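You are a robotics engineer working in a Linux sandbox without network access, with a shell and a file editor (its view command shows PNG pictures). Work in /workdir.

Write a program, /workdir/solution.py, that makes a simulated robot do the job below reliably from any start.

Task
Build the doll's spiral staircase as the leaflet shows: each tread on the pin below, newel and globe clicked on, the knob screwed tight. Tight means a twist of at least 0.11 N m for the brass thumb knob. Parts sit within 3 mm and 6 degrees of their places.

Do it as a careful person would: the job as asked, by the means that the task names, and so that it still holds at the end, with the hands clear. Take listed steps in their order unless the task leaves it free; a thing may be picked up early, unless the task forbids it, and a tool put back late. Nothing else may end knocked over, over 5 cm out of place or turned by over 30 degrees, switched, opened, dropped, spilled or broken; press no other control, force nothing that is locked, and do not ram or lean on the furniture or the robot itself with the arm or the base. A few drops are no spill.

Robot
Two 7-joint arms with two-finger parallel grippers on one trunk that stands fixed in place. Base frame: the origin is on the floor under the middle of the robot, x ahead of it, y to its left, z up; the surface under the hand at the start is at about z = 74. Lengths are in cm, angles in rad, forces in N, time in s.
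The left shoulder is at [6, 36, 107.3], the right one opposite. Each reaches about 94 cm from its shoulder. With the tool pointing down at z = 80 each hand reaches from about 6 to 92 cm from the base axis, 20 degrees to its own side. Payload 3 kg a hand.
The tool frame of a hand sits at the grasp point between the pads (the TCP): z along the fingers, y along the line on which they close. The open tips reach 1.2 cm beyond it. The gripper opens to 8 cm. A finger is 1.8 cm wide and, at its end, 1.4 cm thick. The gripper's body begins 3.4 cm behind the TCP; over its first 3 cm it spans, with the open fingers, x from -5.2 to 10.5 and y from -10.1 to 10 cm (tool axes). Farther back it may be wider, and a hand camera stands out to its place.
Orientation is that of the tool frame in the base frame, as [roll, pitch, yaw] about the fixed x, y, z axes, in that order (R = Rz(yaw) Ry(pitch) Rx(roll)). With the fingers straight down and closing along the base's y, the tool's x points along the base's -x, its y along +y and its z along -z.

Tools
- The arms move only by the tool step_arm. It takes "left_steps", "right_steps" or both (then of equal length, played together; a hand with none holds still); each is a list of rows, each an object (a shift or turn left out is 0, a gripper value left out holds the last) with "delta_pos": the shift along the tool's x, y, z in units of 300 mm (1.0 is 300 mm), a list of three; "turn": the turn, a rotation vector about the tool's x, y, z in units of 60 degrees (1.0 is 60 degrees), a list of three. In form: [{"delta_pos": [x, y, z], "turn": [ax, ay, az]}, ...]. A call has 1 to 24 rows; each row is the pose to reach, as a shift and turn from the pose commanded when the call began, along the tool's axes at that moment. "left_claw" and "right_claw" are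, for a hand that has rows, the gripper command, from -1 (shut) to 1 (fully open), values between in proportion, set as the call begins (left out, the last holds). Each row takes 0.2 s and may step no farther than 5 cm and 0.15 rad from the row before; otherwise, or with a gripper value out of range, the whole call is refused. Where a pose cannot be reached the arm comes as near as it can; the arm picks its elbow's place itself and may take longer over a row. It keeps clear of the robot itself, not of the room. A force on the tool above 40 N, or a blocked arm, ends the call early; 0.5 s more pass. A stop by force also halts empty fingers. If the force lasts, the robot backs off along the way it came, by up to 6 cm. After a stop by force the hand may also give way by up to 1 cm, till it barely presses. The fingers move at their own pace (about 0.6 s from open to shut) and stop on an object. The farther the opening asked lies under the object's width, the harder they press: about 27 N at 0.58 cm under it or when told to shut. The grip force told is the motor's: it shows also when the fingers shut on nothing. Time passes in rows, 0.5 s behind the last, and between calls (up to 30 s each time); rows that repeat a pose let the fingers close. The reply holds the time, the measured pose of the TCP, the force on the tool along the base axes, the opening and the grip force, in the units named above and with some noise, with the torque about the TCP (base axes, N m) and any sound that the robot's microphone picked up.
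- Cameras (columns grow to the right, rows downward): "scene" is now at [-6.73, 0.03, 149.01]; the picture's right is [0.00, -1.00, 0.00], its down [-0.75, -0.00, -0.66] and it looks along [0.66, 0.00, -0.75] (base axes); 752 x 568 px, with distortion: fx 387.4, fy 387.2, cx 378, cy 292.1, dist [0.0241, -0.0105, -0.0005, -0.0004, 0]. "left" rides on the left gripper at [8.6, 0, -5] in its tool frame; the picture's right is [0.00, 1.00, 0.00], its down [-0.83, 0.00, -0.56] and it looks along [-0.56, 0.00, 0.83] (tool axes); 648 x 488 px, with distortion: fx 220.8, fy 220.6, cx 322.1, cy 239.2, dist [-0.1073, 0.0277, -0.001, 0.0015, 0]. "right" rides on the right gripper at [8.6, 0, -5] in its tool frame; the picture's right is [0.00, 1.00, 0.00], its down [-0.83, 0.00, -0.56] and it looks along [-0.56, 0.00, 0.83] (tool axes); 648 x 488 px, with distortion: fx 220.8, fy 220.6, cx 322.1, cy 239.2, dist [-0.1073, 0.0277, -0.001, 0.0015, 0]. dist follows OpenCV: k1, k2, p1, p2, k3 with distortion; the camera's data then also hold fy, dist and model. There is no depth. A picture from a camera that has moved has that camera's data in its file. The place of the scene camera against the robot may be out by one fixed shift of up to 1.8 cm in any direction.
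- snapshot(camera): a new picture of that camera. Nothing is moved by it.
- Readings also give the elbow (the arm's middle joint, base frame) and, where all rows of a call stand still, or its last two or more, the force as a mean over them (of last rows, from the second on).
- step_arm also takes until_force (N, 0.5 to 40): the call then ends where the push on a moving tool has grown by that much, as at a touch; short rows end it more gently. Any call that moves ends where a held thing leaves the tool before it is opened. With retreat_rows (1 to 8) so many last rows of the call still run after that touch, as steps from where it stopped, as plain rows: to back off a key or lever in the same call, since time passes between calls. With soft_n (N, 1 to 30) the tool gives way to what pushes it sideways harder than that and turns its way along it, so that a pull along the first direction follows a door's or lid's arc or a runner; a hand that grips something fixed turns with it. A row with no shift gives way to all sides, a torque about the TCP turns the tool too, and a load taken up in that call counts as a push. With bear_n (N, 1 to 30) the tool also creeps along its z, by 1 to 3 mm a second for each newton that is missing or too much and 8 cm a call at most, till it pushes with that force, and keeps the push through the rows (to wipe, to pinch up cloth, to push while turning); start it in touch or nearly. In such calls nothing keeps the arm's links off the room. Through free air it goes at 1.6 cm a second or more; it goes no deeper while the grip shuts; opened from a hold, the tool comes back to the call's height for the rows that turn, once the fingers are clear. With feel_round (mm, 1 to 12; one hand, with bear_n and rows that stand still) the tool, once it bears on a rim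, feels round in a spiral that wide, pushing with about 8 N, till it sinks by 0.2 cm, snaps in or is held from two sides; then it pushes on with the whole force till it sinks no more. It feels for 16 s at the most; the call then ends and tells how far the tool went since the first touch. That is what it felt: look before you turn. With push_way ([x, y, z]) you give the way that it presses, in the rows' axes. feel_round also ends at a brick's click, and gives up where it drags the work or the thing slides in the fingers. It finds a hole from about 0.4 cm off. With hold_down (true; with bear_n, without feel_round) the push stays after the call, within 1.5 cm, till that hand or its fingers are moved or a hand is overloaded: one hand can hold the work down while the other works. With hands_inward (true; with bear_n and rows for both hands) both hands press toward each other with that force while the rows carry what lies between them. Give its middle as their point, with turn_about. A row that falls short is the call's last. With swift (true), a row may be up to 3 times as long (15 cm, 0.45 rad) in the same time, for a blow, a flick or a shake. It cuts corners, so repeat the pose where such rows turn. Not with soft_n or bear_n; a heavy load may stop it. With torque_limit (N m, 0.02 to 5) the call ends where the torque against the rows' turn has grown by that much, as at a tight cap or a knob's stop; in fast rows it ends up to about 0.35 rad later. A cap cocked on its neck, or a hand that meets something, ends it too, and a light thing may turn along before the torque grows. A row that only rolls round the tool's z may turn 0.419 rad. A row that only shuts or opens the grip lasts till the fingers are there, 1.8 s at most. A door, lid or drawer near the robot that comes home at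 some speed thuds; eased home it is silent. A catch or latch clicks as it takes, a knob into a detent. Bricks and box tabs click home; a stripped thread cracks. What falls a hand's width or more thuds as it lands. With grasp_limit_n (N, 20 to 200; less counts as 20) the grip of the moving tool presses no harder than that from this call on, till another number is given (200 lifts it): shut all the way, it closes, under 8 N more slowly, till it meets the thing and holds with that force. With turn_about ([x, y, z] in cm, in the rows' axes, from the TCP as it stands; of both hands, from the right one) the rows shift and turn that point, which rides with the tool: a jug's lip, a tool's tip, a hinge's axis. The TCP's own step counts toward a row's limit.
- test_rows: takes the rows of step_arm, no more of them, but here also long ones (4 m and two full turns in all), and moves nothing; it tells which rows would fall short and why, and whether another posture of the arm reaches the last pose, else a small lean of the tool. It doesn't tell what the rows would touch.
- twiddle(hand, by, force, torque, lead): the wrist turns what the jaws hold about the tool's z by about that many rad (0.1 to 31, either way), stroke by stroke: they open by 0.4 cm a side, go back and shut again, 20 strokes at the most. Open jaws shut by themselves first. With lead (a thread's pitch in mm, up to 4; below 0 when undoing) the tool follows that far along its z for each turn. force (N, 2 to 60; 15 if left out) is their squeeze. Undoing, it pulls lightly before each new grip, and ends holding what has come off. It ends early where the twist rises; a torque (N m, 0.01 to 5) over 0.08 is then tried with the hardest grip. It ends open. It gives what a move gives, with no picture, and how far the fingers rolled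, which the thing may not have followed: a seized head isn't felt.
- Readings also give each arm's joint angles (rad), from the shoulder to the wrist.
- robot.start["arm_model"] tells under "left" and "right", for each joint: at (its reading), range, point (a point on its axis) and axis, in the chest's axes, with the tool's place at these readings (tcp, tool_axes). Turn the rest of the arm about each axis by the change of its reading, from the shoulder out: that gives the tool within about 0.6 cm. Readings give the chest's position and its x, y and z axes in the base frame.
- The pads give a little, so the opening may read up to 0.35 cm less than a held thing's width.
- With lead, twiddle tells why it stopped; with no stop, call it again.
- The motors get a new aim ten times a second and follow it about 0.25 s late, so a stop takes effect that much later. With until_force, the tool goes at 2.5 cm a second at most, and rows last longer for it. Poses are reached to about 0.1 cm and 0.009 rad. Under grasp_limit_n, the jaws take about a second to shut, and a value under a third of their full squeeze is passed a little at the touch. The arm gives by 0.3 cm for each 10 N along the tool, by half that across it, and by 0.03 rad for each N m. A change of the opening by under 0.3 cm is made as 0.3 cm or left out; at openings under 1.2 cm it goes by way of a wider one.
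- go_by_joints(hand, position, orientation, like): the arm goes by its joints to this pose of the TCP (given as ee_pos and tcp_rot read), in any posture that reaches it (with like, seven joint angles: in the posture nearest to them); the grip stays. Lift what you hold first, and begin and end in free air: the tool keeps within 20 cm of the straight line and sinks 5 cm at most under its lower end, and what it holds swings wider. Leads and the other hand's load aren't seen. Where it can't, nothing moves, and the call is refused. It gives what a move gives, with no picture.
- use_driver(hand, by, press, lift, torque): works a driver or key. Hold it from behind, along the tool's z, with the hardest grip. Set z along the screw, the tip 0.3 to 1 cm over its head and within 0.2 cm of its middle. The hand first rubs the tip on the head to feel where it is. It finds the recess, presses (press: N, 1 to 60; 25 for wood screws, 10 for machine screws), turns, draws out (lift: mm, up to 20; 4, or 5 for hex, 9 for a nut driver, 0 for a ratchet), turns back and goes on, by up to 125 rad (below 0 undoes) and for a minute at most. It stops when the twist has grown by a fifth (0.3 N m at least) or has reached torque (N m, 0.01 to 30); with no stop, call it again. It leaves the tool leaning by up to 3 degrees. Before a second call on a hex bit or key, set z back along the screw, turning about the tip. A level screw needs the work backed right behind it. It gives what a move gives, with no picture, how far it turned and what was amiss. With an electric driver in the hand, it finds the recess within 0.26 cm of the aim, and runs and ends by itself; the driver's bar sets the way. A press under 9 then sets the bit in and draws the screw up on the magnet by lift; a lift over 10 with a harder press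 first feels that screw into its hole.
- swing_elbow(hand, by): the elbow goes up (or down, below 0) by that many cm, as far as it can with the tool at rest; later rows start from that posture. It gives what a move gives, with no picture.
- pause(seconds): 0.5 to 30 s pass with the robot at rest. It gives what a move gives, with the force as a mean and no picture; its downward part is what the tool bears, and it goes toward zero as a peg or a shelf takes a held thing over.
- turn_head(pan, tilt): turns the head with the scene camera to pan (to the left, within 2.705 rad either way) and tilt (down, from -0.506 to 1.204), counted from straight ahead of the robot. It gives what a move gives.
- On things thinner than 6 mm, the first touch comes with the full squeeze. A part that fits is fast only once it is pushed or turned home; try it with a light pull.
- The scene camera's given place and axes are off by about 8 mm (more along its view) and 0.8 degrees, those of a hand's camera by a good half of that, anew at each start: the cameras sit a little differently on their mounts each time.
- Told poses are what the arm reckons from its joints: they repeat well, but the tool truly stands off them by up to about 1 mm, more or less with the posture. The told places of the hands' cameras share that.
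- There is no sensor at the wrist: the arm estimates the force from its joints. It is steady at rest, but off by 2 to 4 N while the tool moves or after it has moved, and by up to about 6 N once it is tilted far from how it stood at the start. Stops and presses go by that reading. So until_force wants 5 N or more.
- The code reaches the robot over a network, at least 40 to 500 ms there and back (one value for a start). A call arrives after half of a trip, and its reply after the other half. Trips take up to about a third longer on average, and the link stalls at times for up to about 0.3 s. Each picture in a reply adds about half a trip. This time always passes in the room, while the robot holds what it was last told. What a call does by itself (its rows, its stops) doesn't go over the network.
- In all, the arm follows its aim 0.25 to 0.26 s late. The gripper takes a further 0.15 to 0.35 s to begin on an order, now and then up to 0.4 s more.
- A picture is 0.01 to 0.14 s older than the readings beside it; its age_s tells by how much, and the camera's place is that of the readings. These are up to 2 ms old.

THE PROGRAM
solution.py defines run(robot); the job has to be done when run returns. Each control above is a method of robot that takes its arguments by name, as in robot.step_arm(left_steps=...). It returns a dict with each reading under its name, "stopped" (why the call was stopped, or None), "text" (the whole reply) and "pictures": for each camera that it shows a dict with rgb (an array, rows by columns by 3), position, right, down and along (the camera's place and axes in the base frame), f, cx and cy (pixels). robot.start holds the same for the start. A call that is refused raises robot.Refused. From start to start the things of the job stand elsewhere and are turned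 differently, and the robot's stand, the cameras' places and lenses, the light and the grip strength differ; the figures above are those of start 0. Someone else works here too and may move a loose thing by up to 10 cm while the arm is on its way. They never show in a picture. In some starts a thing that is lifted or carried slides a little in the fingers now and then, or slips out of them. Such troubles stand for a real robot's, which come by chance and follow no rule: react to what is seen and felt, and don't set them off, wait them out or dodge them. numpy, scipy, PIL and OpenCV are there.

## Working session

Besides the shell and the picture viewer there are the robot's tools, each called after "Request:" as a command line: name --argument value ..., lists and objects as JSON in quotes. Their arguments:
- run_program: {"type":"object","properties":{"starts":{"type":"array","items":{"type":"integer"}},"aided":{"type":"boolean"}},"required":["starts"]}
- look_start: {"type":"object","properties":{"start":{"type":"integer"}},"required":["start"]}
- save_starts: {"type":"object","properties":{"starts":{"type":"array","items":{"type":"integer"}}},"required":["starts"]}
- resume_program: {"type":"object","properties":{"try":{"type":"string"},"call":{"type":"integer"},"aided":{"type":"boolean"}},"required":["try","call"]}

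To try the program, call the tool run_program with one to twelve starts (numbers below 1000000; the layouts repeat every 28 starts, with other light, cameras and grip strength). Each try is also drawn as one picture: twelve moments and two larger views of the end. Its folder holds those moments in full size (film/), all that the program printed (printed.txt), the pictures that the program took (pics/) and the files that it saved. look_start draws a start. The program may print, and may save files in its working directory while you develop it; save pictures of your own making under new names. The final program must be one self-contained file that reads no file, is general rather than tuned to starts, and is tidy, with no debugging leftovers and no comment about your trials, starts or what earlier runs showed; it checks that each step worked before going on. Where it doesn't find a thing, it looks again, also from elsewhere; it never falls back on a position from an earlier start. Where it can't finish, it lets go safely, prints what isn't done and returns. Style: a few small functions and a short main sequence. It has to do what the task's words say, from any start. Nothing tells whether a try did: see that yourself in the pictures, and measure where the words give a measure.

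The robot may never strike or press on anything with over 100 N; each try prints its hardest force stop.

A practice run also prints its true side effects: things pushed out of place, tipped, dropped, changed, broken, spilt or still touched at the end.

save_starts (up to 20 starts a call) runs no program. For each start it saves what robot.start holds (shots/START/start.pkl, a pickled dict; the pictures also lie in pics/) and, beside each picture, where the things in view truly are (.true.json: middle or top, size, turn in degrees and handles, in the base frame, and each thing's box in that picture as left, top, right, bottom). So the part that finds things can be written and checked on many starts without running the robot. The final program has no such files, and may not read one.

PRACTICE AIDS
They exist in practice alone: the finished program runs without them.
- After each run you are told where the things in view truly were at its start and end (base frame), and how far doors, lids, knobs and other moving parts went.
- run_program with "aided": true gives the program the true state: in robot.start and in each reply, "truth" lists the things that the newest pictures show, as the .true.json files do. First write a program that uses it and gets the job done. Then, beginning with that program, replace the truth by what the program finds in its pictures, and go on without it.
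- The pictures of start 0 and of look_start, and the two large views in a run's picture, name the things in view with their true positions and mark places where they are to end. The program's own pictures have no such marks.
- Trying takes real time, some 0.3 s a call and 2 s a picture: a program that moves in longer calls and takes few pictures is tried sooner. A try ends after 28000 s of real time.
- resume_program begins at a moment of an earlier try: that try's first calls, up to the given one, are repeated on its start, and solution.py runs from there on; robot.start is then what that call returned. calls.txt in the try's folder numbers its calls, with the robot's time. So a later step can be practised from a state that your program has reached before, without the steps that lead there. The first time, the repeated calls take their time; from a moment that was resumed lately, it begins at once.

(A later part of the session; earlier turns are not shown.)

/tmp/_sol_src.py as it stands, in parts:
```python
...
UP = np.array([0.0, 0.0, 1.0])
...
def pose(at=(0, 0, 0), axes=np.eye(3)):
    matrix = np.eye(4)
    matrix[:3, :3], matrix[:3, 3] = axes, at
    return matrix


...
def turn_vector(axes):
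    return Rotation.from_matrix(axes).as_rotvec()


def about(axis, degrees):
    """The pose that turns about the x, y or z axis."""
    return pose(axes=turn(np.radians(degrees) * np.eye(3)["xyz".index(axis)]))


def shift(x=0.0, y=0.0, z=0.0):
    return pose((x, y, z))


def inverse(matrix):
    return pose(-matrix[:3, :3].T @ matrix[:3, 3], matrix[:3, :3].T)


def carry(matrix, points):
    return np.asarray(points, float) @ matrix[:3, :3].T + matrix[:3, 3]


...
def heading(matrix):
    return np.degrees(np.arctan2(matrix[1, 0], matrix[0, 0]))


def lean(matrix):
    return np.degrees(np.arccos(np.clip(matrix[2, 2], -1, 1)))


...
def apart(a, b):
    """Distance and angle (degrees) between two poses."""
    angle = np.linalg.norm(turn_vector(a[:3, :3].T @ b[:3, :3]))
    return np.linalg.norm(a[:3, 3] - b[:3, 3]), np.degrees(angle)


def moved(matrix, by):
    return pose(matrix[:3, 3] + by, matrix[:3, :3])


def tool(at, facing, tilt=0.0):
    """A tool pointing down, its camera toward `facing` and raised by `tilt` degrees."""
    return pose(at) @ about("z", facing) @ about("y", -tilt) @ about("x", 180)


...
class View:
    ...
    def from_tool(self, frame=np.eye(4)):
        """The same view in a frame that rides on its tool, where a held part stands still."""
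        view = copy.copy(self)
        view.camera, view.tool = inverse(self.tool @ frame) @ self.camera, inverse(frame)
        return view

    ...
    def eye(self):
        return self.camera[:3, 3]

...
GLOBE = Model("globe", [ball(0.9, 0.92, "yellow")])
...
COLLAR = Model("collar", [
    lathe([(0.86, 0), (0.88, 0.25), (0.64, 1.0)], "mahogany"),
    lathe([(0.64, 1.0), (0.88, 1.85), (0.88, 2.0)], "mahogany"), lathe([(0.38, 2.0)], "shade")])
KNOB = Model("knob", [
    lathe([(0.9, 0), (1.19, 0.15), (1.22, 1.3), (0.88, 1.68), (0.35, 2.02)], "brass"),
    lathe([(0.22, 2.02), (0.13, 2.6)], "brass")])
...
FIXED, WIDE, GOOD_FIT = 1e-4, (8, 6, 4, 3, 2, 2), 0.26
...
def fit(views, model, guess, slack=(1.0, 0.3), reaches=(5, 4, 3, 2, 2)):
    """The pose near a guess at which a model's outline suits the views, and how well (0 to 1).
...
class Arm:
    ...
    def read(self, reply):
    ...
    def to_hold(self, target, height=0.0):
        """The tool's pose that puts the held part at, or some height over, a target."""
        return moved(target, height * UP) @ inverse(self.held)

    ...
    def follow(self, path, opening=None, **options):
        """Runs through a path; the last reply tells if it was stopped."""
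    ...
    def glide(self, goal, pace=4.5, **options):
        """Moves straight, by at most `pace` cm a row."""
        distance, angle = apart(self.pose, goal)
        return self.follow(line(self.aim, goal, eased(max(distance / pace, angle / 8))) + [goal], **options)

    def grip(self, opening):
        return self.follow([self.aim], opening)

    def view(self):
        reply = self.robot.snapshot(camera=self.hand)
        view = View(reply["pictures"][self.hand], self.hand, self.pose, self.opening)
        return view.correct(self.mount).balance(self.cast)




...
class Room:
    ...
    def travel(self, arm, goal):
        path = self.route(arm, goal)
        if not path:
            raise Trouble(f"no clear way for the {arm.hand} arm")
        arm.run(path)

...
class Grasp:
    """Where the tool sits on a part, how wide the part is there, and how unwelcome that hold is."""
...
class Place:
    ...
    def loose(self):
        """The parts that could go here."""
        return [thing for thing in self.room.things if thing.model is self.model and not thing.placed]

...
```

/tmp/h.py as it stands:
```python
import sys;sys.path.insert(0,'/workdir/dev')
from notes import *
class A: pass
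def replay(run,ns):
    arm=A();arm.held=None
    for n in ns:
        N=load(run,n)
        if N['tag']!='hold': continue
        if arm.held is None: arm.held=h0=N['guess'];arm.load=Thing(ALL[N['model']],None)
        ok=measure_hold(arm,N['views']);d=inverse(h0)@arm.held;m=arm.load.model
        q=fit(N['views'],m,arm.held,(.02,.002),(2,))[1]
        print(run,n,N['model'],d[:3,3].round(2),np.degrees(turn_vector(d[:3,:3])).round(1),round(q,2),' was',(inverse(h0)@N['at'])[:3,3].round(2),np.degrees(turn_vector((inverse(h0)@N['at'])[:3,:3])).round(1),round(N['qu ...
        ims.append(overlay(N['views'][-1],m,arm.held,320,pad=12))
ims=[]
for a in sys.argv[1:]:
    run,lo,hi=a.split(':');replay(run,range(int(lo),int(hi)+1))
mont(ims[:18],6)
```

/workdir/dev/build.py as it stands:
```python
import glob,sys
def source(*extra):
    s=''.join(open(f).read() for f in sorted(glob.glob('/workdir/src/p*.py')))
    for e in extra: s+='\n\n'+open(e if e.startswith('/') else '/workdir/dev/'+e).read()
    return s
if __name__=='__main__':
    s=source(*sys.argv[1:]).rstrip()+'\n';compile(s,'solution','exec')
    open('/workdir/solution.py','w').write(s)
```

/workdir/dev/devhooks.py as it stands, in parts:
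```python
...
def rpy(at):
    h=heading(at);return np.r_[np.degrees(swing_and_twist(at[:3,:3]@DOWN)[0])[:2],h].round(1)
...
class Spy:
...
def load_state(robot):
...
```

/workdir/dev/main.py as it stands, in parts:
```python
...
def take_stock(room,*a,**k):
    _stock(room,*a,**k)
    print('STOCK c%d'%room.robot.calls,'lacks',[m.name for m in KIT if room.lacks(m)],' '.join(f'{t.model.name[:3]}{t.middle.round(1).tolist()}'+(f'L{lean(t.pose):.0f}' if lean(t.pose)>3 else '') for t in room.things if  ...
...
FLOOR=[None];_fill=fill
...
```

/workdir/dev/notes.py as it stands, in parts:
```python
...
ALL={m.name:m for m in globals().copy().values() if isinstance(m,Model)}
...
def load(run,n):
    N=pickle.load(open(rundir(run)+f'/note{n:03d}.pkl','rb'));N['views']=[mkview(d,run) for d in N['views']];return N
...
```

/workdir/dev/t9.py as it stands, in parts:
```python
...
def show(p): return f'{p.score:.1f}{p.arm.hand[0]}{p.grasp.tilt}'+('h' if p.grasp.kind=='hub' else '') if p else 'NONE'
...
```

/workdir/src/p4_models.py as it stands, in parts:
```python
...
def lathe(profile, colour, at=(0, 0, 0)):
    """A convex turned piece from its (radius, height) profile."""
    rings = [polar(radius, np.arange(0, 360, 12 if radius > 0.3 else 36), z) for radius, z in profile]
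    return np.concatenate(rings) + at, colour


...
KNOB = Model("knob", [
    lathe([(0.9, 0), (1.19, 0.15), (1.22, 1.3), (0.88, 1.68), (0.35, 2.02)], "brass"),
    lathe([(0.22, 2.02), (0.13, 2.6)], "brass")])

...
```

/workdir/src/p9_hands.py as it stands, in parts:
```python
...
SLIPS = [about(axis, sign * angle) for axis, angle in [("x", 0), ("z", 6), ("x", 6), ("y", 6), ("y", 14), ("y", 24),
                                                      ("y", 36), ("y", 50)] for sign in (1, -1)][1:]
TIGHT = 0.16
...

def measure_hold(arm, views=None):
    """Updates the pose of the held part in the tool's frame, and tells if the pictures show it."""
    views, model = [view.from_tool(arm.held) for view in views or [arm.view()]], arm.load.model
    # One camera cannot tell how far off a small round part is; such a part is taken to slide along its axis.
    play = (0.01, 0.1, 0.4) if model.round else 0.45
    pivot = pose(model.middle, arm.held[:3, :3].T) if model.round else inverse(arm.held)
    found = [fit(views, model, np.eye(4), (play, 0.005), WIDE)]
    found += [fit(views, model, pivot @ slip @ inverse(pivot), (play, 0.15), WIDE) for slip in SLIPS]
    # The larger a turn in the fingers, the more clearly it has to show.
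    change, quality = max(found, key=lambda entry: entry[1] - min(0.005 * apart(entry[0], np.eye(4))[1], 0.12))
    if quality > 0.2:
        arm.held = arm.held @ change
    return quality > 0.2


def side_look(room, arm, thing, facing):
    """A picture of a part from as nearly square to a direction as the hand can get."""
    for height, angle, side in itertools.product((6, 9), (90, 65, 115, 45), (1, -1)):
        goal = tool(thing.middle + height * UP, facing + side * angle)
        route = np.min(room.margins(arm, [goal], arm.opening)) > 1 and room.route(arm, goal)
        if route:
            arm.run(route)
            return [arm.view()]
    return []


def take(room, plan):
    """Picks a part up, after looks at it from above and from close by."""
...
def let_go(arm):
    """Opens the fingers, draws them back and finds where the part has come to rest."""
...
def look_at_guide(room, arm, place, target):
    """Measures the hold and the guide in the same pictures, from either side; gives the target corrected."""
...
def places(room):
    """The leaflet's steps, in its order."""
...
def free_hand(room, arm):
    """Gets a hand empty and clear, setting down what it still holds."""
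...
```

View /tmp/a.png

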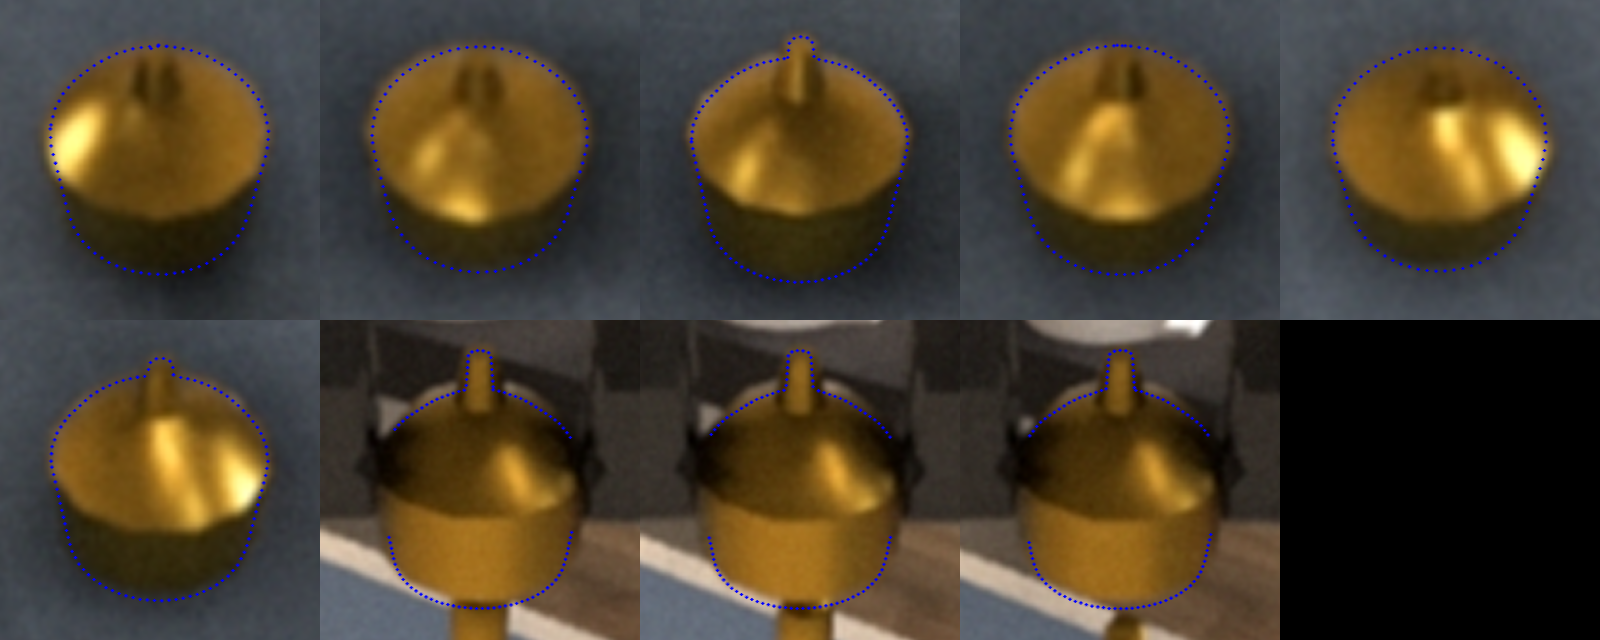

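```bash
cd /workdir; sed -n 1,21p runs/018_start0/printed.txt | cut -c1-200; python /tmp/h.py 018:3:9 018:19:33; python dev/notes.py 018 -s -w 3 7 9 19 21 33
```

```text
STOCK c50 lacks [] new[48.8, 1.4, 78.6] col[53.3, 4.2, 76.0] top[59.3, -24.0, 77.6] kno[59.1, 33.1, 76.2] tre[59.2, 20.9, 78.8] tre[48.8, -27.2, 78.8] tre[68.8, 18.1, 78.7] tre[49.1, 31.5, 78.8] tre[5
STATE call 51 time 92.6
floor [65.471  1.98  76.453] 0.014413877967385401
PLAN c51 topiary z0.0 STOPOVER right waist 0 score 2.08 from [ 59.3 -24.   75. ] lean 0 (3s)
[1] c54 refit topiary at [ 59.33 -23.96  75.06] [-0.  -0.   0.4] d [0.01 0.02 0.02] [-0.  0. -0.] q 0.65
[2] c56 refit topiary at [ 59.35 -23.96  75.03] [-0.  -0.   0.4] d [ 0.02  0.01 -0.03] [-0. -0.  0.] q 0.66
[3] c61 hold topiary d [-0.08 -0.03  0.01] [-0.4  0.1  0.6] q 0.60 w [-15.46, -8.87, 0.41, -0.4, 0.3, -60.9] g 2.25
   STOP 62 step_arm stopped in row 16 (right
[4] c67 refit topiary at [50.17 -6.97 75.01] [ -0.  -0. -60.] d [0.2  0.06 0.06] [-0. -0.  0.] q 0.63
PLAN c67 topiary z0.0 left waist 0 score 2.08 from [50.2 -7.  75. ] lean 0 (0s)
[5] c73 refit topiary at [50.27 -7.07 75.05] [  0.  -0. -60.] d [ 0.1  -0.1   0.04] [ 0. -0.  0.] q 0.59
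[6] c75 refit topiary at [50.28 -7.05 75.04] [ -0.  -0. -60.] d [ 0.01  0.02 -0.  ] [-0.  0.  0.] q 0.57
[7] c81 hold topiary d [-0.7  -0.06  0.14] [0.8 5.2 0.3] q 0.48 w [6.15, 10.69, 0.99, -3.3, 4.0, -150.2] g 2.07
[8] c81 look_at_guide ring at [72.47  9.79 76.46] [-0. -0.  0.] d [-0.    0.01  0.01] [-0. -0.  0.] q 0.71
   STOP 84 step_arm stopped in row 8 (left h
[9] c85 hold topiary d [ 0.16  0.01 -0.02] [ 0.3  1.3 -0.2] q 0.34 w [6.9, 7.72, 0.01, -1.2, 0.9, -149.9] g 2.09
[10] c90 refit topiary at [72.51  9.82 76.4 ] [   0.    0. -150.] d [ 0.05  0.02 -0.06] [ 0.  0. -0.] q 0.56
STATE call 91 time 173.8
PLAN c91 newel z0.0 left waist 0 score 2.72 from [48.8  1.4 75.1] lean 0 (0s)
[11] c95 refit newel at [48.87  1.43 75.09] [-0.   0.   0.6] d [0.03 0.04 0.02] [-0.  0.  0.] q 0.76
[12] c97 refit newel at [48.87  1.43 75.09] [-0.   0.   0.6] d [ 0.01 -0.   -0.01] [-0.  0.  0.] q 0.75
018 3 topiary [-0.03  0.03  0.04] [-0.3  0.7 -0.4] 0.58  was [-0.08  0.03 -0.01] [-0.4 -0.1 -0.6] 0.6
018 7 topiary [-0.39  0.07  0.32] [-1.5  8.7 -0.5] 0.28  was [-0.69  0.08 -0.17] [ 0.6 -5.1 -0.3] 0.48
018 9 topiary [-0.39  0.07  0.32] [-1.5  8.7 -0.5] 0.14  was [-0.53  0.08 -0.15] [ 1.  -6.4 -0.1] 0.34
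018 19 globe [0.   0.01 0.  ] [-0.  0.  0.] 0.65  was [ 0.13 -0.01  0.04] [-1.1 -0.7  0.3] 0.68
018 21 globe [ 0.   -0.02 -0.01] [-0.  0.  0.] 0.49  was [ 0.17 -0.05  0.04] [-1.1 -0.7  0.3] 0.54
018 22 globe [ 0.    0.   -0.02] [ 0.4 -0.2  0.1] 0.56  was [ 0.06 -0.02 -0.01] [-1.1 -1.1  0.4] 0.54
018 23 globe [ 0.   -0.   -0.01] [ 0.4 -0.2  0.1] 0.49  was [ 0.12 -0.04  0.02] [-1.1 -1.1  0.4] 0.54
018 24 globe [ 0.    0.01 -0.02] [ 0.6 -0.2  0.2] 0.62  was [ 0.07 -0.03 -0.  ] [-1.7 -1.3  0.5] 0.61
018 25 globe [-0.    0.   -0.02] [0.4 0.3 0.3] 0.47  was [ 0.23 -0.04  0.05] [-2.5 -0.7  0.4] 0.55
018 26 globe [-0.    0.01 -0.01] [0.9 0.1 0.6] 0.59  was [ 0.08 -0.05  0.01] [-2.6 -0.9  0.6] 0.57
018 27 globe [-0.  0. -0.] [0.9 0.1 0.6] 0.48  was [ 0.16 -0.05  0.04] [-2.6 -0.9  0.6] 0.5
018 28 globe [-0.    0.02 -0.  ] [0.9 0.1 0.6] 0.59  was [ 0.07 -0.04  0.02] [-2.6 -0.9  0.6] 0.59
018 29 globe [-0.    0.02 -0.01] [1.1 0.2 0.9] 0.51  was [ 0.15 -0.06  0.03] [-3.6 -0.4  0.3] 0.53
018 30 globe [-0.    0.03 -0.01] [1.1 0.2 0.9] 0.62  was [ 0.11 -0.05  0.02] [-3.6 -0.4  0.3] 0.61
018 31 globe [ 0.    0.03 -0.02] [ 2.4 -0.   1.1] 0.52  was [ 0.17 -0.07  0.04] [-3.7 -0.2  0.1] 0.54
018 32 globe [ 0.    0.04 -0.  ] [ 2.6 -0.1  1.3] 0.48  was [ 0.04 -0.05  0.01] [-3.6 -0.5  0. ] 0.48
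018 33 globe [ 0.    0.02 -0.01] [ 2.6 -0.1  1.3] 0.43  was [ 0.12 -0.09  0.01] [-3.4 -0.6 -0.2] 0.45
```

View /tmp/a.png

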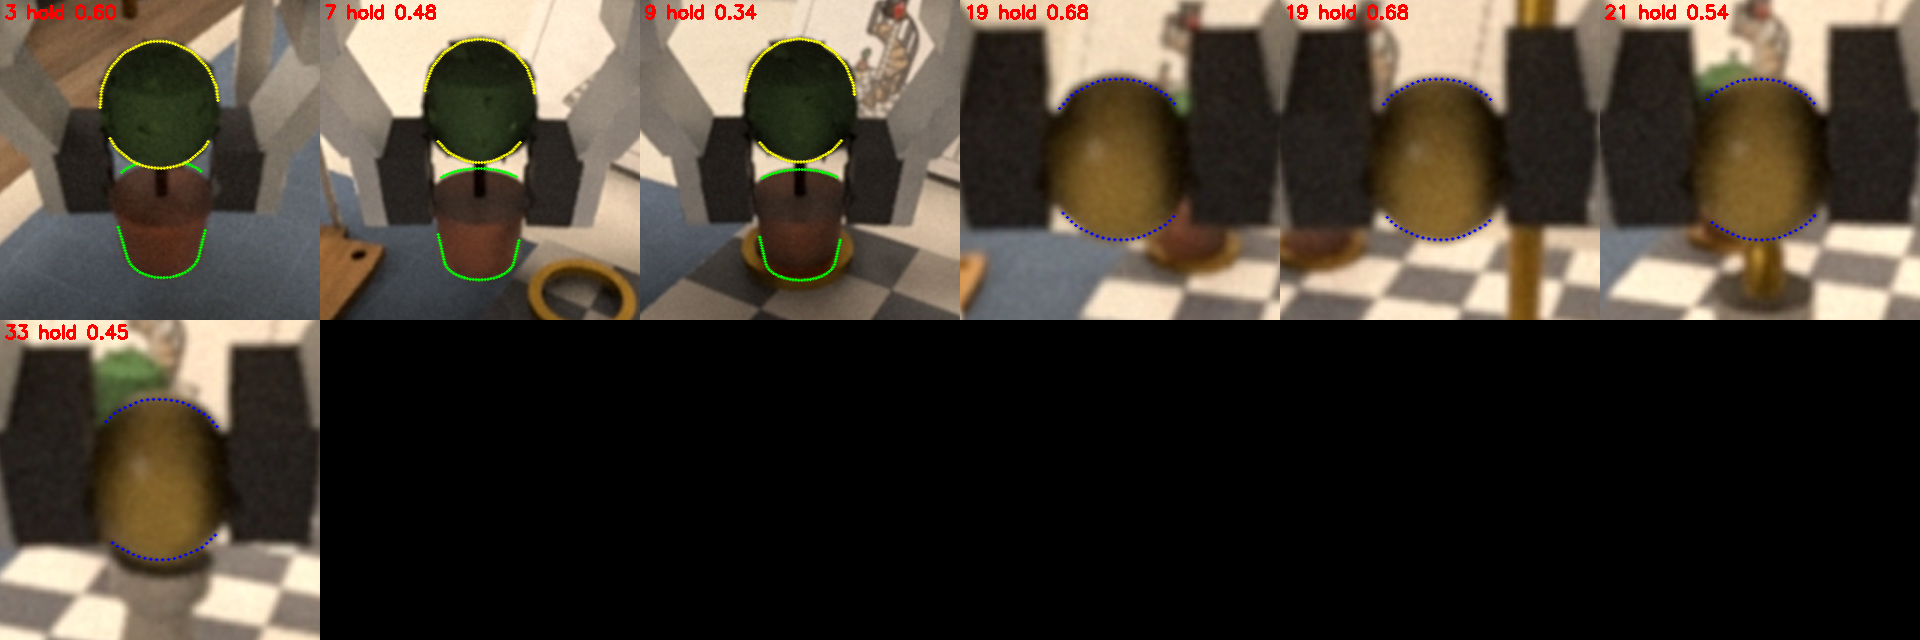

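```bash
cd /workdir; python - <<'E'
import re
p='src/p4_models.py';s=open(p).read()
s=s.replace('''    lathe([(0.9, 0), (1.19, 0.15), (1.22, 1.3), (0.88, 1.68), (0.35, 2.02)], "brass"),
    lathe([(0.22, 2.02), (0.13, 2.6)], "brass")])''','''    lathe([(1.0, 0), (1.13, 0.12), (1.22, 1.3), (1.04, 1.55), (0.74, 1.8), (0.4, 2.0)], "brass"),
    lathe([(0.18, 2.0), (0.12, 2.57)], "brass")])''')
open(p,'w').write(s)
E
cat > /tmp/h2.py <<'E'
import sys;sys.path.insert(0,'/workdir/dev')
from notes import *
for a in sys.argv[1:]:
    run,lo,hi=a.split(':');h0=None
    for n in range(int(lo),int(hi)+1):
        try:N=load(run,n)
        except Exception: continue
        if N['tag']!='hold': continue
        if h0 is None:h0=N['guess']
        m=ALL[N['model']];V=[v.from_tool(h0) for v in N['views']];o=''
        for sl in [((.01,.1,.4),.005),(.45,.005),(.45,(FIXED,.15,FIXED))]:
            at,q=fit(V,m,np.eye(4),sl,WIDE);o+=f' | {(carry(at,m.middle)-m.middle).round(2)} {np.degrees(turn_vector(at[:3,:3]))[1]:.0f} q{q:.2f}'
        print(run,n,m.name,o)
E
python /tmp/h2.py 018:3:3 018:7:9 018:13:15 018:19:26 023:1:12 024:1:12 025:1:11 2>&1 | cut -c1-150; grep -l collar runs/0*/printed.txt
```

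```text
018 3 topiary  | [-0.    0.05  0.04] 0 q0.57 | [-0.08  0.05 -0.01] -0 q0.60 | [-0.09  0.05 -0.02] -0 q0.60
018 7 topiary  | [-0.   -0.05  0.15] 0 q0.14 | [-0.71  0.03 -0.04] -0 q0.37 | [-0.87  0.03 -0.11] -4 q0.45
018 9 topiary  | [-0.   -0.03  0.14] 0 q0.16 | [-0.85 -0.01 -0.05] 0 q0.25 | [-0.66 -0.   -0.03] -6 q0.30
018 13 newel  | [ 0.   -0.04 -0.04] 0 q0.58 | [ 0.07 -0.05 -0.01] 0 q0.57 | [ 0.09 -0.05  0.01] 1 q0.57
018 15 newel  | [ 0.   -0.05 -0.02] -0 q0.45 | [ 0.05 -0.05  0.  ] 0 q0.45 | [ 0.06 -0.06  0.01] 0 q0.44
018 19 globe  | [0.   0.01 0.  ] 0 q0.65 | [0.11 0.01 0.04] -0 q0.68 | [0.12 0.01 0.04] -0 q0.68
018 21 globe  | [ 0.   -0.03 -0.01] 0 q0.50 | [ 0.1  -0.04  0.02] 0 q0.52 | [ 0.11 -0.04  0.02] 0 q0.51
018 22 globe  | [-0.    0.   -0.02] -0 q0.55 | [-0.    0.   -0.02] -0 q0.55 | [-0.    0.   -0.02] -0 q0.56
018 23 globe  | [ 0.   -0.01 -0.01] 0 q0.49 | [ 0.09 -0.03  0.02] 0 q0.53 | [ 0.06 -0.02  0.01] 0 q0.53
018 24 globe  | [ 0.   -0.   -0.02] -0 q0.63 | [ 0.02 -0.   -0.02] 0 q0.62 | [ 0.02 -0.   -0.01] 0 q0.61
018 25 globe  | [ 0.    0.   -0.02] 0 q0.49 | [ 0.17 -0.01  0.03] 0 q0.54 | [ 0.18 -0.01  0.03] 0 q0.55
018 26 globe  | [ 0.   -0.01 -0.01] 0 q0.58 | [ 0.01 -0.01 -0.01] -0 q0.56 | [ 0.02 -0.01 -0.01] -0 q0.56
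023 3 knob  | [-0.   -0.02  0.03] -0 q0.57 | [-0.09 -0.03 -0.03] -0 q0.56 | [-0.08 -0.03 -0.01] -4 q0.56
023 5 knob  | [-0.   -0.02  0.05] -0 q0.55 | [-0.07 -0.03 -0.01] -0 q0.55 | [-0.03 -0.03  0.03] -3 q0.57
023 6 knob  | [-0.   -0.02  0.04] -0 q0.56 | [-0.05 -0.03  0.  ] -0 q0.56 | [-0.04 -0.03  0.01] -1 q0.56
023 7 knob  | [-0.   -0.02  0.05] -0 q0.53 | [-0.05 -0.03  0.01] -0 q0.53 | [-0.05 -0.03  0.02] -2 q0.54
023 8 knob  | [-0.   -0.02  0.04] -0 q0.59 | [-0.06 -0.03  0.  ] -0 q0.58 | [-0.06 -0.03 -0.  ] -0 q0.59
023 9 knob  | [-0.   -0.02  0.04] -0 q0.56 | [-0.08 -0.03 -0.01] -0 q0.57 | [-0.1  -0.03 -0.02] 0 q0.56
024 3 knob  | [-0.   -0.04  0.04] -0 q0.47 | [-0.26 -0.08 -0.16] -0 q0.55 | [-0.23 -0.07 -0.13] -4 q0.58
024 5 knob  | [-0.   -0.03  0.04] -0 q0.58 | [-0.13 -0.03 -0.05] -0 q0.63 | [-0.13 -0.04 -0.04] -3 q0.59
024 6 knob  | [-0.   -0.02  0.03] -0 q0.62 | [-0.13 -0.03 -0.05] -0 q0.63 | [-0.12 -0.03 -0.04] -2 q0.66
024 7 knob  | [-0.   -0.07 -0.02] 0 q0.45 | [-0.21 -0.07 -0.13] -0 q0.58 | [-0.21 -0.07 -0.13] -1 q0.58
024 8 knob  | [-0.   -0.05  0.03] -0 q0.45 | [-0.21 -0.07 -0.14] -0 q0.58 | [-0.22 -0.07 -0.14] -1 q0.58
024 9 knob  | [-0.   -0.04  0.03] -0 q0.61 | [-0.13 -0.05 -0.06] 0 q0.64 | [-0.13 -0.05 -0.06] 2 q0.64
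024 10 knob  | [-0.   -0.05  0.02] 0 q0.60 | [-0.15 -0.06 -0.08] 0 q0.64 | [-0.15 -0.06 -0.08] -0 q0.64
024 11 knob  | [-0.   -0.04  0.04] 0 q0.61 | [-0.13 -0.05 -0.05] -0 q0.64 | [-0.13 -0.04 -0.05] 0 q0.64
025 3 knob  | [-0.   -0.04  0.04] -0 q0.49 | [-0.18 -0.06 -0.1 ] -0 q0.52 | [-0.17 -0.05 -0.08] -4 q0.55
025 5 knob  | [-0.   -0.03  0.06] -0 q0.56 | [-0.02 -0.03  0.05] -0 q0.56 | [ 0.   -0.03  0.08] -4 q0.55
025 6 knob  | [-0.   -0.02  0.09] -0 q0.54 | [-0.05 -0.01  0.05] -0 q0.53 | [-0.01 -0.01  0.09] -5 q0.59
025 7 knob  | [-0.   -0.05  0.03] -0 q0.53 | [-0.18 -0.07 -0.09] -0 q0.61 | [-0.18 -0.07 -0.09] -3 q0.63
025 8 knob  | [-0.   -0.06 -0.  ] -0 q0.47 | [-0.18 -0.07 -0.1 ] -0 q0.59 | [-0.2  -0.07 -0.11] -3 q0.61
025 9 knob  | [-0.   -0.03  0.  ] 0 q0.45 | [-0.21 -0.04 -0.1 ] -0 q0.60 | [-0.25 -0.04 -0.13] -2 q0.60
025 10 knob  | [-0.   -0.03  0.03] -0 q0.49 | [-0.19 -0.04 -0.1 ] -0 q0.58 | [-0.18 -0.04 -0.08] -2 q0.55
025 11 knob  | [-0.   -0.05 -0.02] -0 q0.49 | [-0.25 -0.06 -0.16] -0 q0.59 | [-0.24 -0.05 -0.15] -3 q0.61
runs/009_start0/printed.txt
runs/015_start0/printed.txt
runs/022_start0/printed.txt
```

```bash
cd /workdir; python - <<'E'
p='src/p9_hands.py';s=open(p).read()
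a=s.index('def measure_hold');b=s.index('def side_look')
s=s[:a]+'''def measure_hold(arm, views=None):
    """Updates the pose of the held part in the tool's frame, and tells if the pictures show it."""
    views, model = [view.from_tool(arm.held) for view in views or [arm.view()]], arm.load.model
    pivot = pose(model.middle, arm.held[:3, :3].T) if model in SMALL else inverse(arm.held)
    slips, give = (SLIPS[4:], (FIXED, 0.15, FIXED)) if model.round else (SLIPS, 0.15)
    found = [fit(views, model, np.eye(4), (0.45, 0.005), WIDE)]
    found += [fit(views, model, pivot @ slip @ inverse(pivot), (0.45, give), WIDE) for slip in slips]
    # The larger a turn in the fingers, the more clearly it has to show.
    change, quality = max(found, key=lambda entry: entry[1] - min(0.005 * apart(entry[0], np.eye(4))[1], 0.12))
    # One camera hardly tells how far off a small part is, so only a clear slide counts.
    if model in SMALL and abs(carry(change, model.middle)[0]) < 0.35 and lean(change) < 9:
        change, quality = fit(views, model, np.eye(4), ((0.01, 0.1, 0.4), 0.005), WIDE)
    if quality > 0.2:
        arm.held = arm.held @ change
    return quality > 0.2


'''+s[b:]
a=s.index('SLIPS =');b=s.index('TIGHT =')
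s=s[:a]+'''SLIPS = [about(axis, angle) for axis in "xz" for angle in (-6, 6)] + [
    about("y", angle) for angle in (0, -6, 6, -14, 14, -24, 24, -36, 36, -50, 50)]
SMALL = (GLOBE, COLLAR, KNOB)
'''+s[b:]
open(p,'w').write(s)
E
python /tmp/h.py 018:3:3 018:7:9 018:13:15 018:19:22 024:3:7 025:3:11 | cut -c1-100
cat > /tmp/x.py <<'E'
def tk(robot,name='knob'):
    robot.snapshot(camera='scene')
    print('   truth',[(t['centre'],t['yaw'],t['tilt'],t['foot_top_z']) for t in robot.last.get('truth') or [] if name in t['name']])
def say(arm,r): print([l for l in r['text'].split('\n') if not l.startswith(('left_','right_','chest','head '))],[k for k in r if not k.startswith(('left','right','chest','head'))],arm.pose[:3,3],rpy(arm.pose@about('x',180)),arm.force,arm.opening,arm.joints[6])
def get(room,place):
  for k in range(3):
    try:
        plan=place.plan(place.loose());arm=plan.arm;print(arm.hand,plan.grasp.tilt,plan.score)
        take(room,plan)
        target=look_at_guide(room,arm,place,plan.target)
        room.travel(arm,arm.to_hold(target,place.rise+1.2))
        return arm,target
    except Trouble:
        for arm in room.arms: free_hand(room,arm)
        take_stock(room);room.known.clear()
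def run(robot):
    robot=Spy(robot);room,more=load_state(robot);FLOOR[0]=room.floor
    place=list(places(room))[2];arm,target=get(room,place)
    for dx in (0.3,):
        arm.glide(arm.to_hold(target@shift(x=dx),place.rise+.5),.6)
        arm.glide(arm.to_hold(target@shift(x=dx),-.15),.25,until_force=6);measure_hold(arm);print(arm.pose[:3,3],arm.force)
        say(arm,arm.follow([arm.pose]*2,bear_n=20,feel_round=4));measure_hold(arm)
    t=arm.load;let_go(arm);t.placed=True;tk(robot,'globe')
    place=list(places(room))[-1];place.grasps=[Grasp("waist",shift(z=.85),0,.55,2.42,0)];arm,target=get(room,place)
    for dx in (0.3,0.0):
        arm.glide(arm.to_hold(target@shift(x=dx),place.rise+.5),.6)
        arm.glide(arm.to_hold(target@shift(x=dx),-.15),.25,until_force=6);measure_hold(arm);print(arm.pose[:3,3],arm.force)
        say(arm,arm.follow([arm.pose]*2,bear_n=8,feel_round=4));measure_hold(arm);tk(robot)
        if dx: arm.glide(moved(arm.pose,1.2*UP),.6);measure_hold(arm)
    p=arm.pose
    for k in (1,2):
        c=arm.pose@arm.held
        say(arm,arm.follow([c@about('z',-a)@inverse(arm.held) for a in range(8,57,8)]));tk(robot);p=arm.pose
        say(arm,arm.glide(moved(p,.6*UP),.15,until_force=7));measure_hold(arm);tk(robot)
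        arm.glide(p,.2,until_force=6)
    arm.load=None;arm.grip(3.8);tk(robot)
    z=arm.pose[2,3]-.15
    for k in range(6):
        at=tool([*target[:2,3],z-.25*k],heading(arm.pose));arm.glide(at,.5)
        r=arm.read(robot.twiddle(hand=arm.hand,by=14,torque=TIGHT,lead=1.0));say(arm,r);tk(robot)
        if r['stopped']: print(r['stopped']);break
    arm.glide(moved(arm.pose,5*UP),1.0);arm.view()
E
python dev/build.py devhooks.py main.py /tmp/x.py && echo ok
```

```text
018 3 topiary [-0.08  0.05 -0.01] [-0.  -0.1 -0. ] 0.6  was [-0.08  0.03 -0.01] [-0.4 -0.1 -0.6] 0.6
018 7 topiary [-0.66  0.03 -0.13] [ 0.1 -5.6 -0. ] 0.46  was [-0.7   0.06 -0.14] [ 0.8 -5.2 -0.3] 0.
018 9 topiary [-0.58 -0.   -0.13] [ 0.  -6.5 -0. ] 0.32  was [-0.54  0.05 -0.11] [ 1.1 -6.5 -0.1] 0.
018 13 newel [ 0.04 -0.04  0.01] [ 0.1  0.9 -0. ] 0.59  was [ 0.05 -0.03  0.02] [ 0.3  1.1 -1.1] 0.5
018 15 newel [ 0.06 -0.04  0.03] [ 0.2  0.9 -0. ] 0.45  was [ 0.06 -0.03  0.04] [ 0.4  1.1 -1.1] 0.4
018 19 globe [0.   0.01 0.  ] [-0.  0.  0.] 0.65  was [ 0.13 -0.01  0.04] [-1.1 -0.7  0.3] 0.68
018 21 globe [ 0.   -0.02 -0.01] [-0.  0.  0.] 0.49  was [ 0.17 -0.05  0.04] [-1.1 -0.7  0.3] 0.54
018 22 globe [ 0.   -0.   -0.02] [0. 0. 0.] 0.55  was [ 0.06 -0.02 -0.01] [-1.1 -1.1  0.4] 0.54
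024 3 knob [-0.   -0.04  0.04] [ 0. -0. -0.] 0.47  was [-0.92 -0.07 -0.46] [-0.8  4.  -1.2] 0.48
024 5 knob [-0.   -0.04  0.04] [ 0. -0. -0.] 0.59  was [-0.5  -0.06 -0.27] [-1.1 -4.1 -1.9] 0.61
024 6 knob [-0.   -0.03  0.04] [-0. -0. -0.] 0.61  was [-0.56 -0.06 -0.28] [-1.  -1.7 -2.1] 0.66
024 7 knob [-0.   -0.07 -0.02] [-0. -0. -0.] 0.45  was [-0.56 -0.08 -0.29] [-1.  -1.7 -2.1] 0.53
025 3 knob [-0.   -0.04  0.04] [ 0. -0.  0.] 0.49  was [ 0.19 -0.12  0.07] [-2.4 -8.3  0.1] 0.51
025 5 knob [-0.   -0.03  0.07] [ 0. -0.  0.] 0.55  was [ 0.01 -0.03  0.09] [ 0.2 -0.6 -0. ] 0.59
025 6 knob [-0.   -0.02  0.09] [ 0. -0. -0.] 0.54  was [0.01 0.01 0.11] [ 1.2 -0.7 -1.2] 0.61
025 7 knob [-0.   -0.04  0.04] [ 0. -0. -0.] 0.52  was [ 0.03 -0.02  0.08] [ 0.6 -1.8 -1.1] 0.5
025 8 knob [-0.   -0.06 -0.01] [ 0. -0. -0.] 0.47  was [ 0.03 -0.02  0.1 ] [ 0.6 -1.8 -1.1] 0.43
025 9 knob [-0.   -0.04  0.01] [ 0. -0. -0.] 0.44  was [0.03 0.   0.1 ] [ 0.5 -1.8 -1.1] 0.44
025 10 knob [-0.   -0.03  0.03] [ 0. -0. -0.] 0.5  was [0.03 0.01 0.07] [ 0.5 -1.8 -1.1] 0.48
025 11 knob [-0.   -0.05 -0.02] [ 0. -0. -0.] 0.49  was [ 0.03 -0.    0.08] [ 0.5 -1.8 -1.1] 0.42
ok
```

Request:
resume_program --try "018_start0" --call 113 --aided true

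```text
start 0: the program ran to its end; ended at 523 s after 87 calls; force stops 0; side effects: none; picture: runs/027_start0/film.png
truly, at the start (base frame, cm): stair tread middle [48.5, 18.1, 78.7], turned -17.0 degrees; stair tread middle [62.2, -34.1, 78.7], turned -79.0 degrees; stair tread middle [49.1, 31.5, 78.7], turned -83.0 degrees; stair tread middle [48.8, -27.2, 78.7], turned 23.0 degrees; stair tread middle [59.2, 20.9, 78.7], turned -105.0 degrees; stair tread middle [58.3, -14.0, 78.7], turned -63.0 degrees; stair tread middle [58.6, 40.5, 78.7], turned 178.0 degrees; stair tread middle [44.2, -38.3, 78.5], turned 64.0 degrees; stair tread middle [68.8, 18.2, 78.7], turned 16.0 degrees; stair tread middle [69.3, -14.6, 78.7], turned 71.0 degrees; stair tread middle [70.9, 32.4, 78.7], turned 60.0 degrees; wide landing middle [71.6, -33.2, 78.7], turned -109.0 degrees; wooden collar middle [53.3, 4.2, 75.9], turned -150.0 degrees; tiny bay topiary middle [59.3, -24.0, 77.4], turned -22.0 degrees; brass thumb knob middle [59.1, 33.1, 76.2], turned 56.0 degrees; newel post middle [48.8, 1.4, 78.4], turned -90.0 degrees
truly, at the end (base frame, cm): stair tread middle [48.5, 18.1, 78.7], turned -17.0 degrees; stair tread middle [62.1, -34.1, 78.7], turned -79.0 degrees; stair tread middle [49.1, 31.5, 78.7], turned -83.0 degrees; stair tread middle [48.8, -27.2, 78.7], turned 23.0 degrees; stair tread middle [59.2, 20.9, 78.7], turned -105.0 degrees; stair tread middle [58.3, -14.0, 78.7], turned -63.0 degrees; stair tread middle [58.6, 40.5, 78.7], turned 178.0 degrees; stair tread middle [44.2, -38.4, 78.5], turned 64.0 degrees; stair tread middle [68.8, 18.2, 78.7], turned 16.0 degrees; stair tread middle [69.3, -14.6, 78.7], turned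 71.0 degrees; stair tread middle [70.9, 32.4, 78.7], turned 60.0 degrees; wide landing middle [71.6, -33.2, 78.7], turned -109.0 degrees; wooden collar middle [53.3, 4.2, 75.9], turned -150.0 degrees; tiny bay topiary middle [72.4, 9.8, 78.8], turned -161.0 degrees; brass thumb knob middle [66.2, 2.0, 99.0], turned -89.0 degrees; newel post middle [57.7, 4.6, 79.8], turned -151.0 degrees
 STOP 178 step_arm stopped in row 7 (left h
['time_s: 348.2', "left joints allow a turn about the tool's z of: [1.047, -5.061]", "stopped in row 7 (left hand): the force on the tool changed by as much as was asked; the commanded pose now lies on the row's line, as far along as the tool got"] ['stopped', 'text', 'time_s', 'stopped in row 7 (left hand)', 'truth', 'pictures'] [66.19  2.06 99.92] [ -0.1  -0.7 -25.8] [ 5.1 -2.  -2.2] 2.38 -2.731
[32] c179 hold knob d [0.   0.02 0.02] [-0.  0. -0.] q 0.41 w [0.75, 0.04, 22.08, -0.4, -0.7, -25.8] g 2.38
   truth [([66.2, 2.0, 99.6], -145.0, 0, [98.3, 100.9])]
['time_s: 351.7', "left joints allow a turn about the tool's z of: [0.0, -6.109]"] ['stopped', 'text', 'time_s', 'truth', 'pictures'] [66.22  2.11 99.88] [ -0.2  -0.9 -82.1] [ 6.3 -2.6 -2.7] 2.38 -3.648
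   truth [([66.2, 2.0, 99.6], 159.0, 0, [98.3, 100.9])]
   STOP 184 step_arm stopped in row 7 (left h
['time_s: 353.8', "left joints allow a turn about the tool's z of: [0.0, -6.109]", "stopped in row 7 (left hand): the force on the tool changed by as much as was asked; the commanded pose now lies on the row's line, as far along as the tool got"] ['stopped', 'text', 'time_s', 'stopped in row 7 (left hand)', 'truth', 'pictures'] [66.24  2.12 99.88] [ -0.1  -0.9 -82. ] [ 5.3 -0.4 -1.9] 2.38 -3.646
[33] c185 hold knob d [-0.   -0.03  0.02] [0. 0. 0.] q 0.61 w [0.8, 0.11, 22.02, -0.2, -0.6, -82.0] g 2.38
   truth [([66.2, 2.0, 99.6], 159.0, 0, [98.3, 100.9])]
   truth [([66.2, 2.0, 99.6], 158.0, 0, [98.3, 100.9])]
['time_s: 418.3', 'fingers rolled: 13.998', 'strokes: 6'] ['stopped', 'text', 'time_s', 'fingers rolled', 'strokes', 'truth', 'pictures'] [66.23  2.07 99.53] [ 0.  -0.4 15.6] [ 0.7  0.1 -1.4] 3.79 -2.145
   truth [([66.2, 2.0, 99.3], 77.0, 0, [98.0, 100.6])]
['time_s: 480.0', 'fingers rolled: 13.998', 'strokes: 6'] ['stopped', 'text', 'time_s', 'fingers rolled', 'strokes', 'truth', 'pictures'] [66.24  2.03 99.42] [  0.   -0.1 113.3] [ 1.4  0.  -0.9] 3.79 -0.559
   truth [([66.2, 2.0, 99.1], -6.0, 0, [97.8, 100.4])]
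   STOP 197 twiddle the twist at the wrist rose to the torque asked for
['time_s: 520.0', 'fingers rolled: 7.749', 'strokes: 5', 'stopped: the twist at the wrist rose to the torque asked for'] ['stopped', 'text', 'time_s', 'fingers rolled', 'strokes', 'truth', 'pictures'] [66.21  2.03 99.19] [ 0.3 -0.2 77.6] [ 1.3  1.  -1.1] 3.81 -1.15
   truth [([66.2, 2.0, 99.0], -89.0, 0, [97.7, 100.3])]
the twist at the wrist rose to the torque asked for
```

```bash
cd /workdir; cat runs/027_start0/printed.txt | cut -c1-600
```

```text
right -15 1.4410806245052468
[17] c122 refit globe at [44.17 27.86 74.93] [ 0.   0.  -0.1] d [-0.02  0.01  0.  ] [0. 0. 0.] q 0.40
[18] c124 refit globe at [44.16 27.87 74.92] [ 0.   0.  -0.1] d [-0.01  0.   -0.01] [0. 0. 0.] q 0.36
[19] c131 hold globe d [-0.01  0.01 -0.04] [-0. -0.  0.] q 0.63 w [-7.01, -0.33, 7.83, 0.2, -0.2, -165.2] g 1.58
[20] c131 look_at_guide newel at [57.68  4.59 76.45] [0. 0. 0.] d [-0.07  0.01 -0.  ] [0. 0. 0.] q 0.34
   STOP 134 step_arm stopped in row 7 (right 
[21] c135 hold globe d [ 0.   -0.01 -0.  ] [ 0.  0. -0.] q 0.45 w [-8.07, 2.53, 6.9, 0.2, -0.1, -165.2] g 1.58
[57.29  4.49 84.76] [ 2.7  0.  -0.1]
   STOP 136 step_arm stopped in row 2 (right hand): it sank and bears again, or is held from two sides; the commanded pose is now the measured one
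   SOUND 136 ['heard: snap']
['time_s: 272.4', "right joints allow a turn about the tool's z of: [2.269, -4.712]", 'the right tool went since the first touch: [0.35, 0.08, -0.69]', 'heard: snap', 'stopped in row 2 (right hand): it sank and bears again, or is held from two sides; the commanded pose is now the measured one'] ['stopped', 'text', 'time_s', 'the right tool went since the first touch', 'heard', 'stopped in row 2 (right hand)', 'truth', 'pictures'] [57.74  4.59 84.05] [   4.1  -14.4 -165. ] [-1.3 -0.1  2. ] 1.58 0.757
[22] c137 hold globe d [ 0.   -0.01  0.01] [-0. -0.  0.] q 0.50 w [-7.62, 2.62, 6.17, 0.1, -0.1, -164.9] g 1.58
   truth []
left 0 1.6084822704886772
[23] c150 refit knob at [59.17 33.13 75.05] [-0.   0.   9.9] d [0.04 0.04 0.1 ] [ 0. -0.  0.] q 0.43
[24] c152 refit knob at [59.17 33.12 75.09] [-0.   0.   9.9] d [ 0.   -0.01  0.04] [-0.  0.  0.] q 0.40
[25] c160 hold knob d [-0.   -0.02 -0.03] [-0.  0. -0.] q 0.45 w [-0.68, 2.64, 23.09, -0.0, 0.2, 29.9] g 2.38
[26] c160 look_at_guide rod tip at [66.27  2.02 98.69] [-0. -0.  0.] d [-0.    0.04 -0.01] [-0. -0.  0.] q 0.80
   STOP 163 step_arm stopped in row 7 (left h
[27] c164 hold knob d [-0.   -0.   -0.01] [-0.  0. -0.] q 0.45 w [1.01, 0.17, 22.34, -0.1, 0.2, 29.9] g 2.38
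[ 66.47   2.13 100.2 ] [ 2.1  0.1 -1.3]
   STOP 165 step_arm stopped in row 2 (left hand): it sank and bears again, or is held from two sides; the commanded pose is now the measured one
['time_s: 331.0', "left joints allow a turn about the tool's z of: [1.92, -4.189]", 'the left tool went since the first touch: [-0.25, -0.11, -0.3]', 'stopped in row 2 (left hand): it sank and bears again, or is held from two sides; the commanded pose is now the measured one'] ['stopped', 'text', 'time_s', 'the left tool went since the first touch', 'stopped in row 2 (left hand)', 'truth', 'pictures'] [66.22  2.01 99.9 ] [-0.  -0.1 30.1] [ 3.2 -2.  -1.3] 2.38 -1.813
[28] c166 hold knob d [-0.    0.01 -0.03] [-0.  0.  0.] q 0.42 w [0.78, 0.04, 22.07, -0.2, -0.4, 30.1] g 2.38
   truth [([66.2, 2.0, 99.6], -89.0, 0, [98.3, 100.9])]
[29] c169 hold knob d [ 0.   -0.01  0.05] [-0.  0.  0.] q 0.48 w [0.78, 0.11, 23.22, -0.3, -0.6, 30.1] g 2.38
   STOP 171 step_arm stopped in row 8 (left h
[30] c172 hold knob d [-0.   -0.   -0.04] [ 0.  0. -0.] q 0.45 w [0.76, 0.05, 22.09, -0.3, 0.0, 30.1] g 2.38
[66.22  2.01 99.94] [ 2.  -1.5 -1.1]
   STOP 173 step_arm stopped in row 2 (left hand): it sank and bears again, or is held from two sides; the commanded pose is now the measured one
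['time_s: 343.8', "left joints allow a turn about the tool's z of: [1.92, -4.189]", 'the left tool went since the first touch: [0.0, 0.0, -0.02]', 'stopped in row 2 (left hand): it sank and bears again, or is held from two sides; the commanded pose is now the measured one'] ['stopped', 'text', 'time_s', 'the left tool went since the first touch', 'stopped in row 2 (left hand)', 'truth', 'pictures'] [66.22  2.01 99.92] [ 0.1 -0.4 30. ] [ 6.2 -1.6  0.4] 2.38 -1.817
[31] c174 hold knob d [-0.    0.01 -0.03] [0. 0. 0.] q 0.45 w [0.78, 0.04, 22.1, -0.1, -0.7, 30.0] g 2.38
   truth [([66.2, 2.0, 99.6], -89.0, 0, [98.3, 100.9])]
['time_s: 346.1', "left joints allow a turn about the tool's z of: [1.047, -5.061]"] ['stopped', 'text', 'time_s', 'truth', 'pictures'] [66.2   2.06 99.92] [ -0.1  -0.7 -25.9] [ 6.1 -2.8 -2.5] 2.38 -2.731
   truth [([66.2, 2.0, 99.6], -145.0, 0, [98.3, 100.9])]
   STOP 178 step_arm stopped in row 7 (left h
['time_s: 348.2', "left joints allow a turn about the tool's z of: [1.047, -5.061]", "stopped in row 7 (left hand): the force on the tool changed by as much as was asked; the commanded pose now lies on the row's line, as far along as the tool got"] ['stopped', 'text', 'time_s', 'stopped in row 7 (left hand)', 'truth', 'pictures'] [66.19  2.06 99.92] [ -0.1  -0.7 -25.8] [ 5.1 -2.  -2.2] 2.38 -2.731
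[32] c179 hold knob d [0.   0.02 0.02] [-0.  0. -0.] q 0.41 w [0.75, 0.04, 22.08, -0.4, -0.7, -25.8] g 2.38
   truth [([66.2, 2.0, 99.6], -145.0, 0, [98.3, 100.9])]
['time_s: 351.7', "left joints allow a turn about the tool's z of: [0.0, -6.109]"] ['stopped', 'text', 'time_s', 'truth', 'pictures'] [66.22  2.11 99.88] [ -0.2  -0.9 -82.1] [ 6.3 -2.6 -2.7] 2.38 -3.648
   truth [([66.2, 2.0, 99.6], 159.0, 0, [98.3, 100.9])]
   STOP 184 step_arm stopped in row 7 (left h
['time_s: 353.8', "left joints allow a turn about the tool's z of: [0.0, -6.109]", "stopped in row 7 (left hand): the force on the tool changed by as much as was asked; the commanded pose now lies on the row's line, as far along as the tool got"] ['stopped', 'text', 'time_s', 'stopped in row 7 (left hand)', 'truth', 'pictures'] [66.24  2.12 99.88] [ -0.1  -0.9 -82. ] [ 5.3 -0.4 -1.9] 2.38 -3.646
[33] c185 hold knob d [-0.   -0.03  0.02] [0. 0. 0.] q 0.61 w [0.8, 0.11, 22.02, -0.2, -0.6, -82.0] g 2.38
   truth [([66.2, 2.0, 99.6], 159.0, 0, [98.3, 100.9])]
   truth [([66.2, 2.0, 99.6], 158.0, 0, [98.3, 100.9])]
['time_s: 418.3', 'fingers rolled: 13.998', 'strokes: 6'] ['stopped', 'text', 'time_s', 'fingers rolled', 'strokes', 'truth', 'pictures'] [66.23  2.07 99.53] [ 0.  -0.4 15.6] [ 0.7  0.1 -1.4] 3.79 -2.145
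   truth [([66.2, 2.0, 99.3], 77.0, 0, [98.0, 100.6])]
['time_s: 480.0', 'fingers rolled: 13.998', 'strokes: 6'] ['stopped', 'text', 'time_s', 'fingers rolled', 'strokes', 'truth', 'pictures'] [66.24  2.03 99.42] [  0.   -0.1 113.3] [ 1.4  0.  -0.9] 3.79 -0.559
   truth [([66.2, 2.0, 99.1], -6.0, 0, [97.8, 100.4])]
   STOP 197 twiddle the twist at the wrist rose to the torque asked for
['time_s: 520.0', 'fingers rolled: 7.749', 'strokes: 5', 'stopped: the twist at the wrist rose to the torque asked for'] ['stopped', 'text', 'time_s', 'fingers rolled', 'strokes', 'truth', 'pictures'] [66.21  2.03 99.19] [ 0.3 -0.2 77.6] [ 1.3  1.  -1.1] 3.81 -1.15
   truth [([66.2, 2.0, 99.0], -89.0, 0, [97.7, 100.3])]
the twist at the wrist rose to the torque asked for
```

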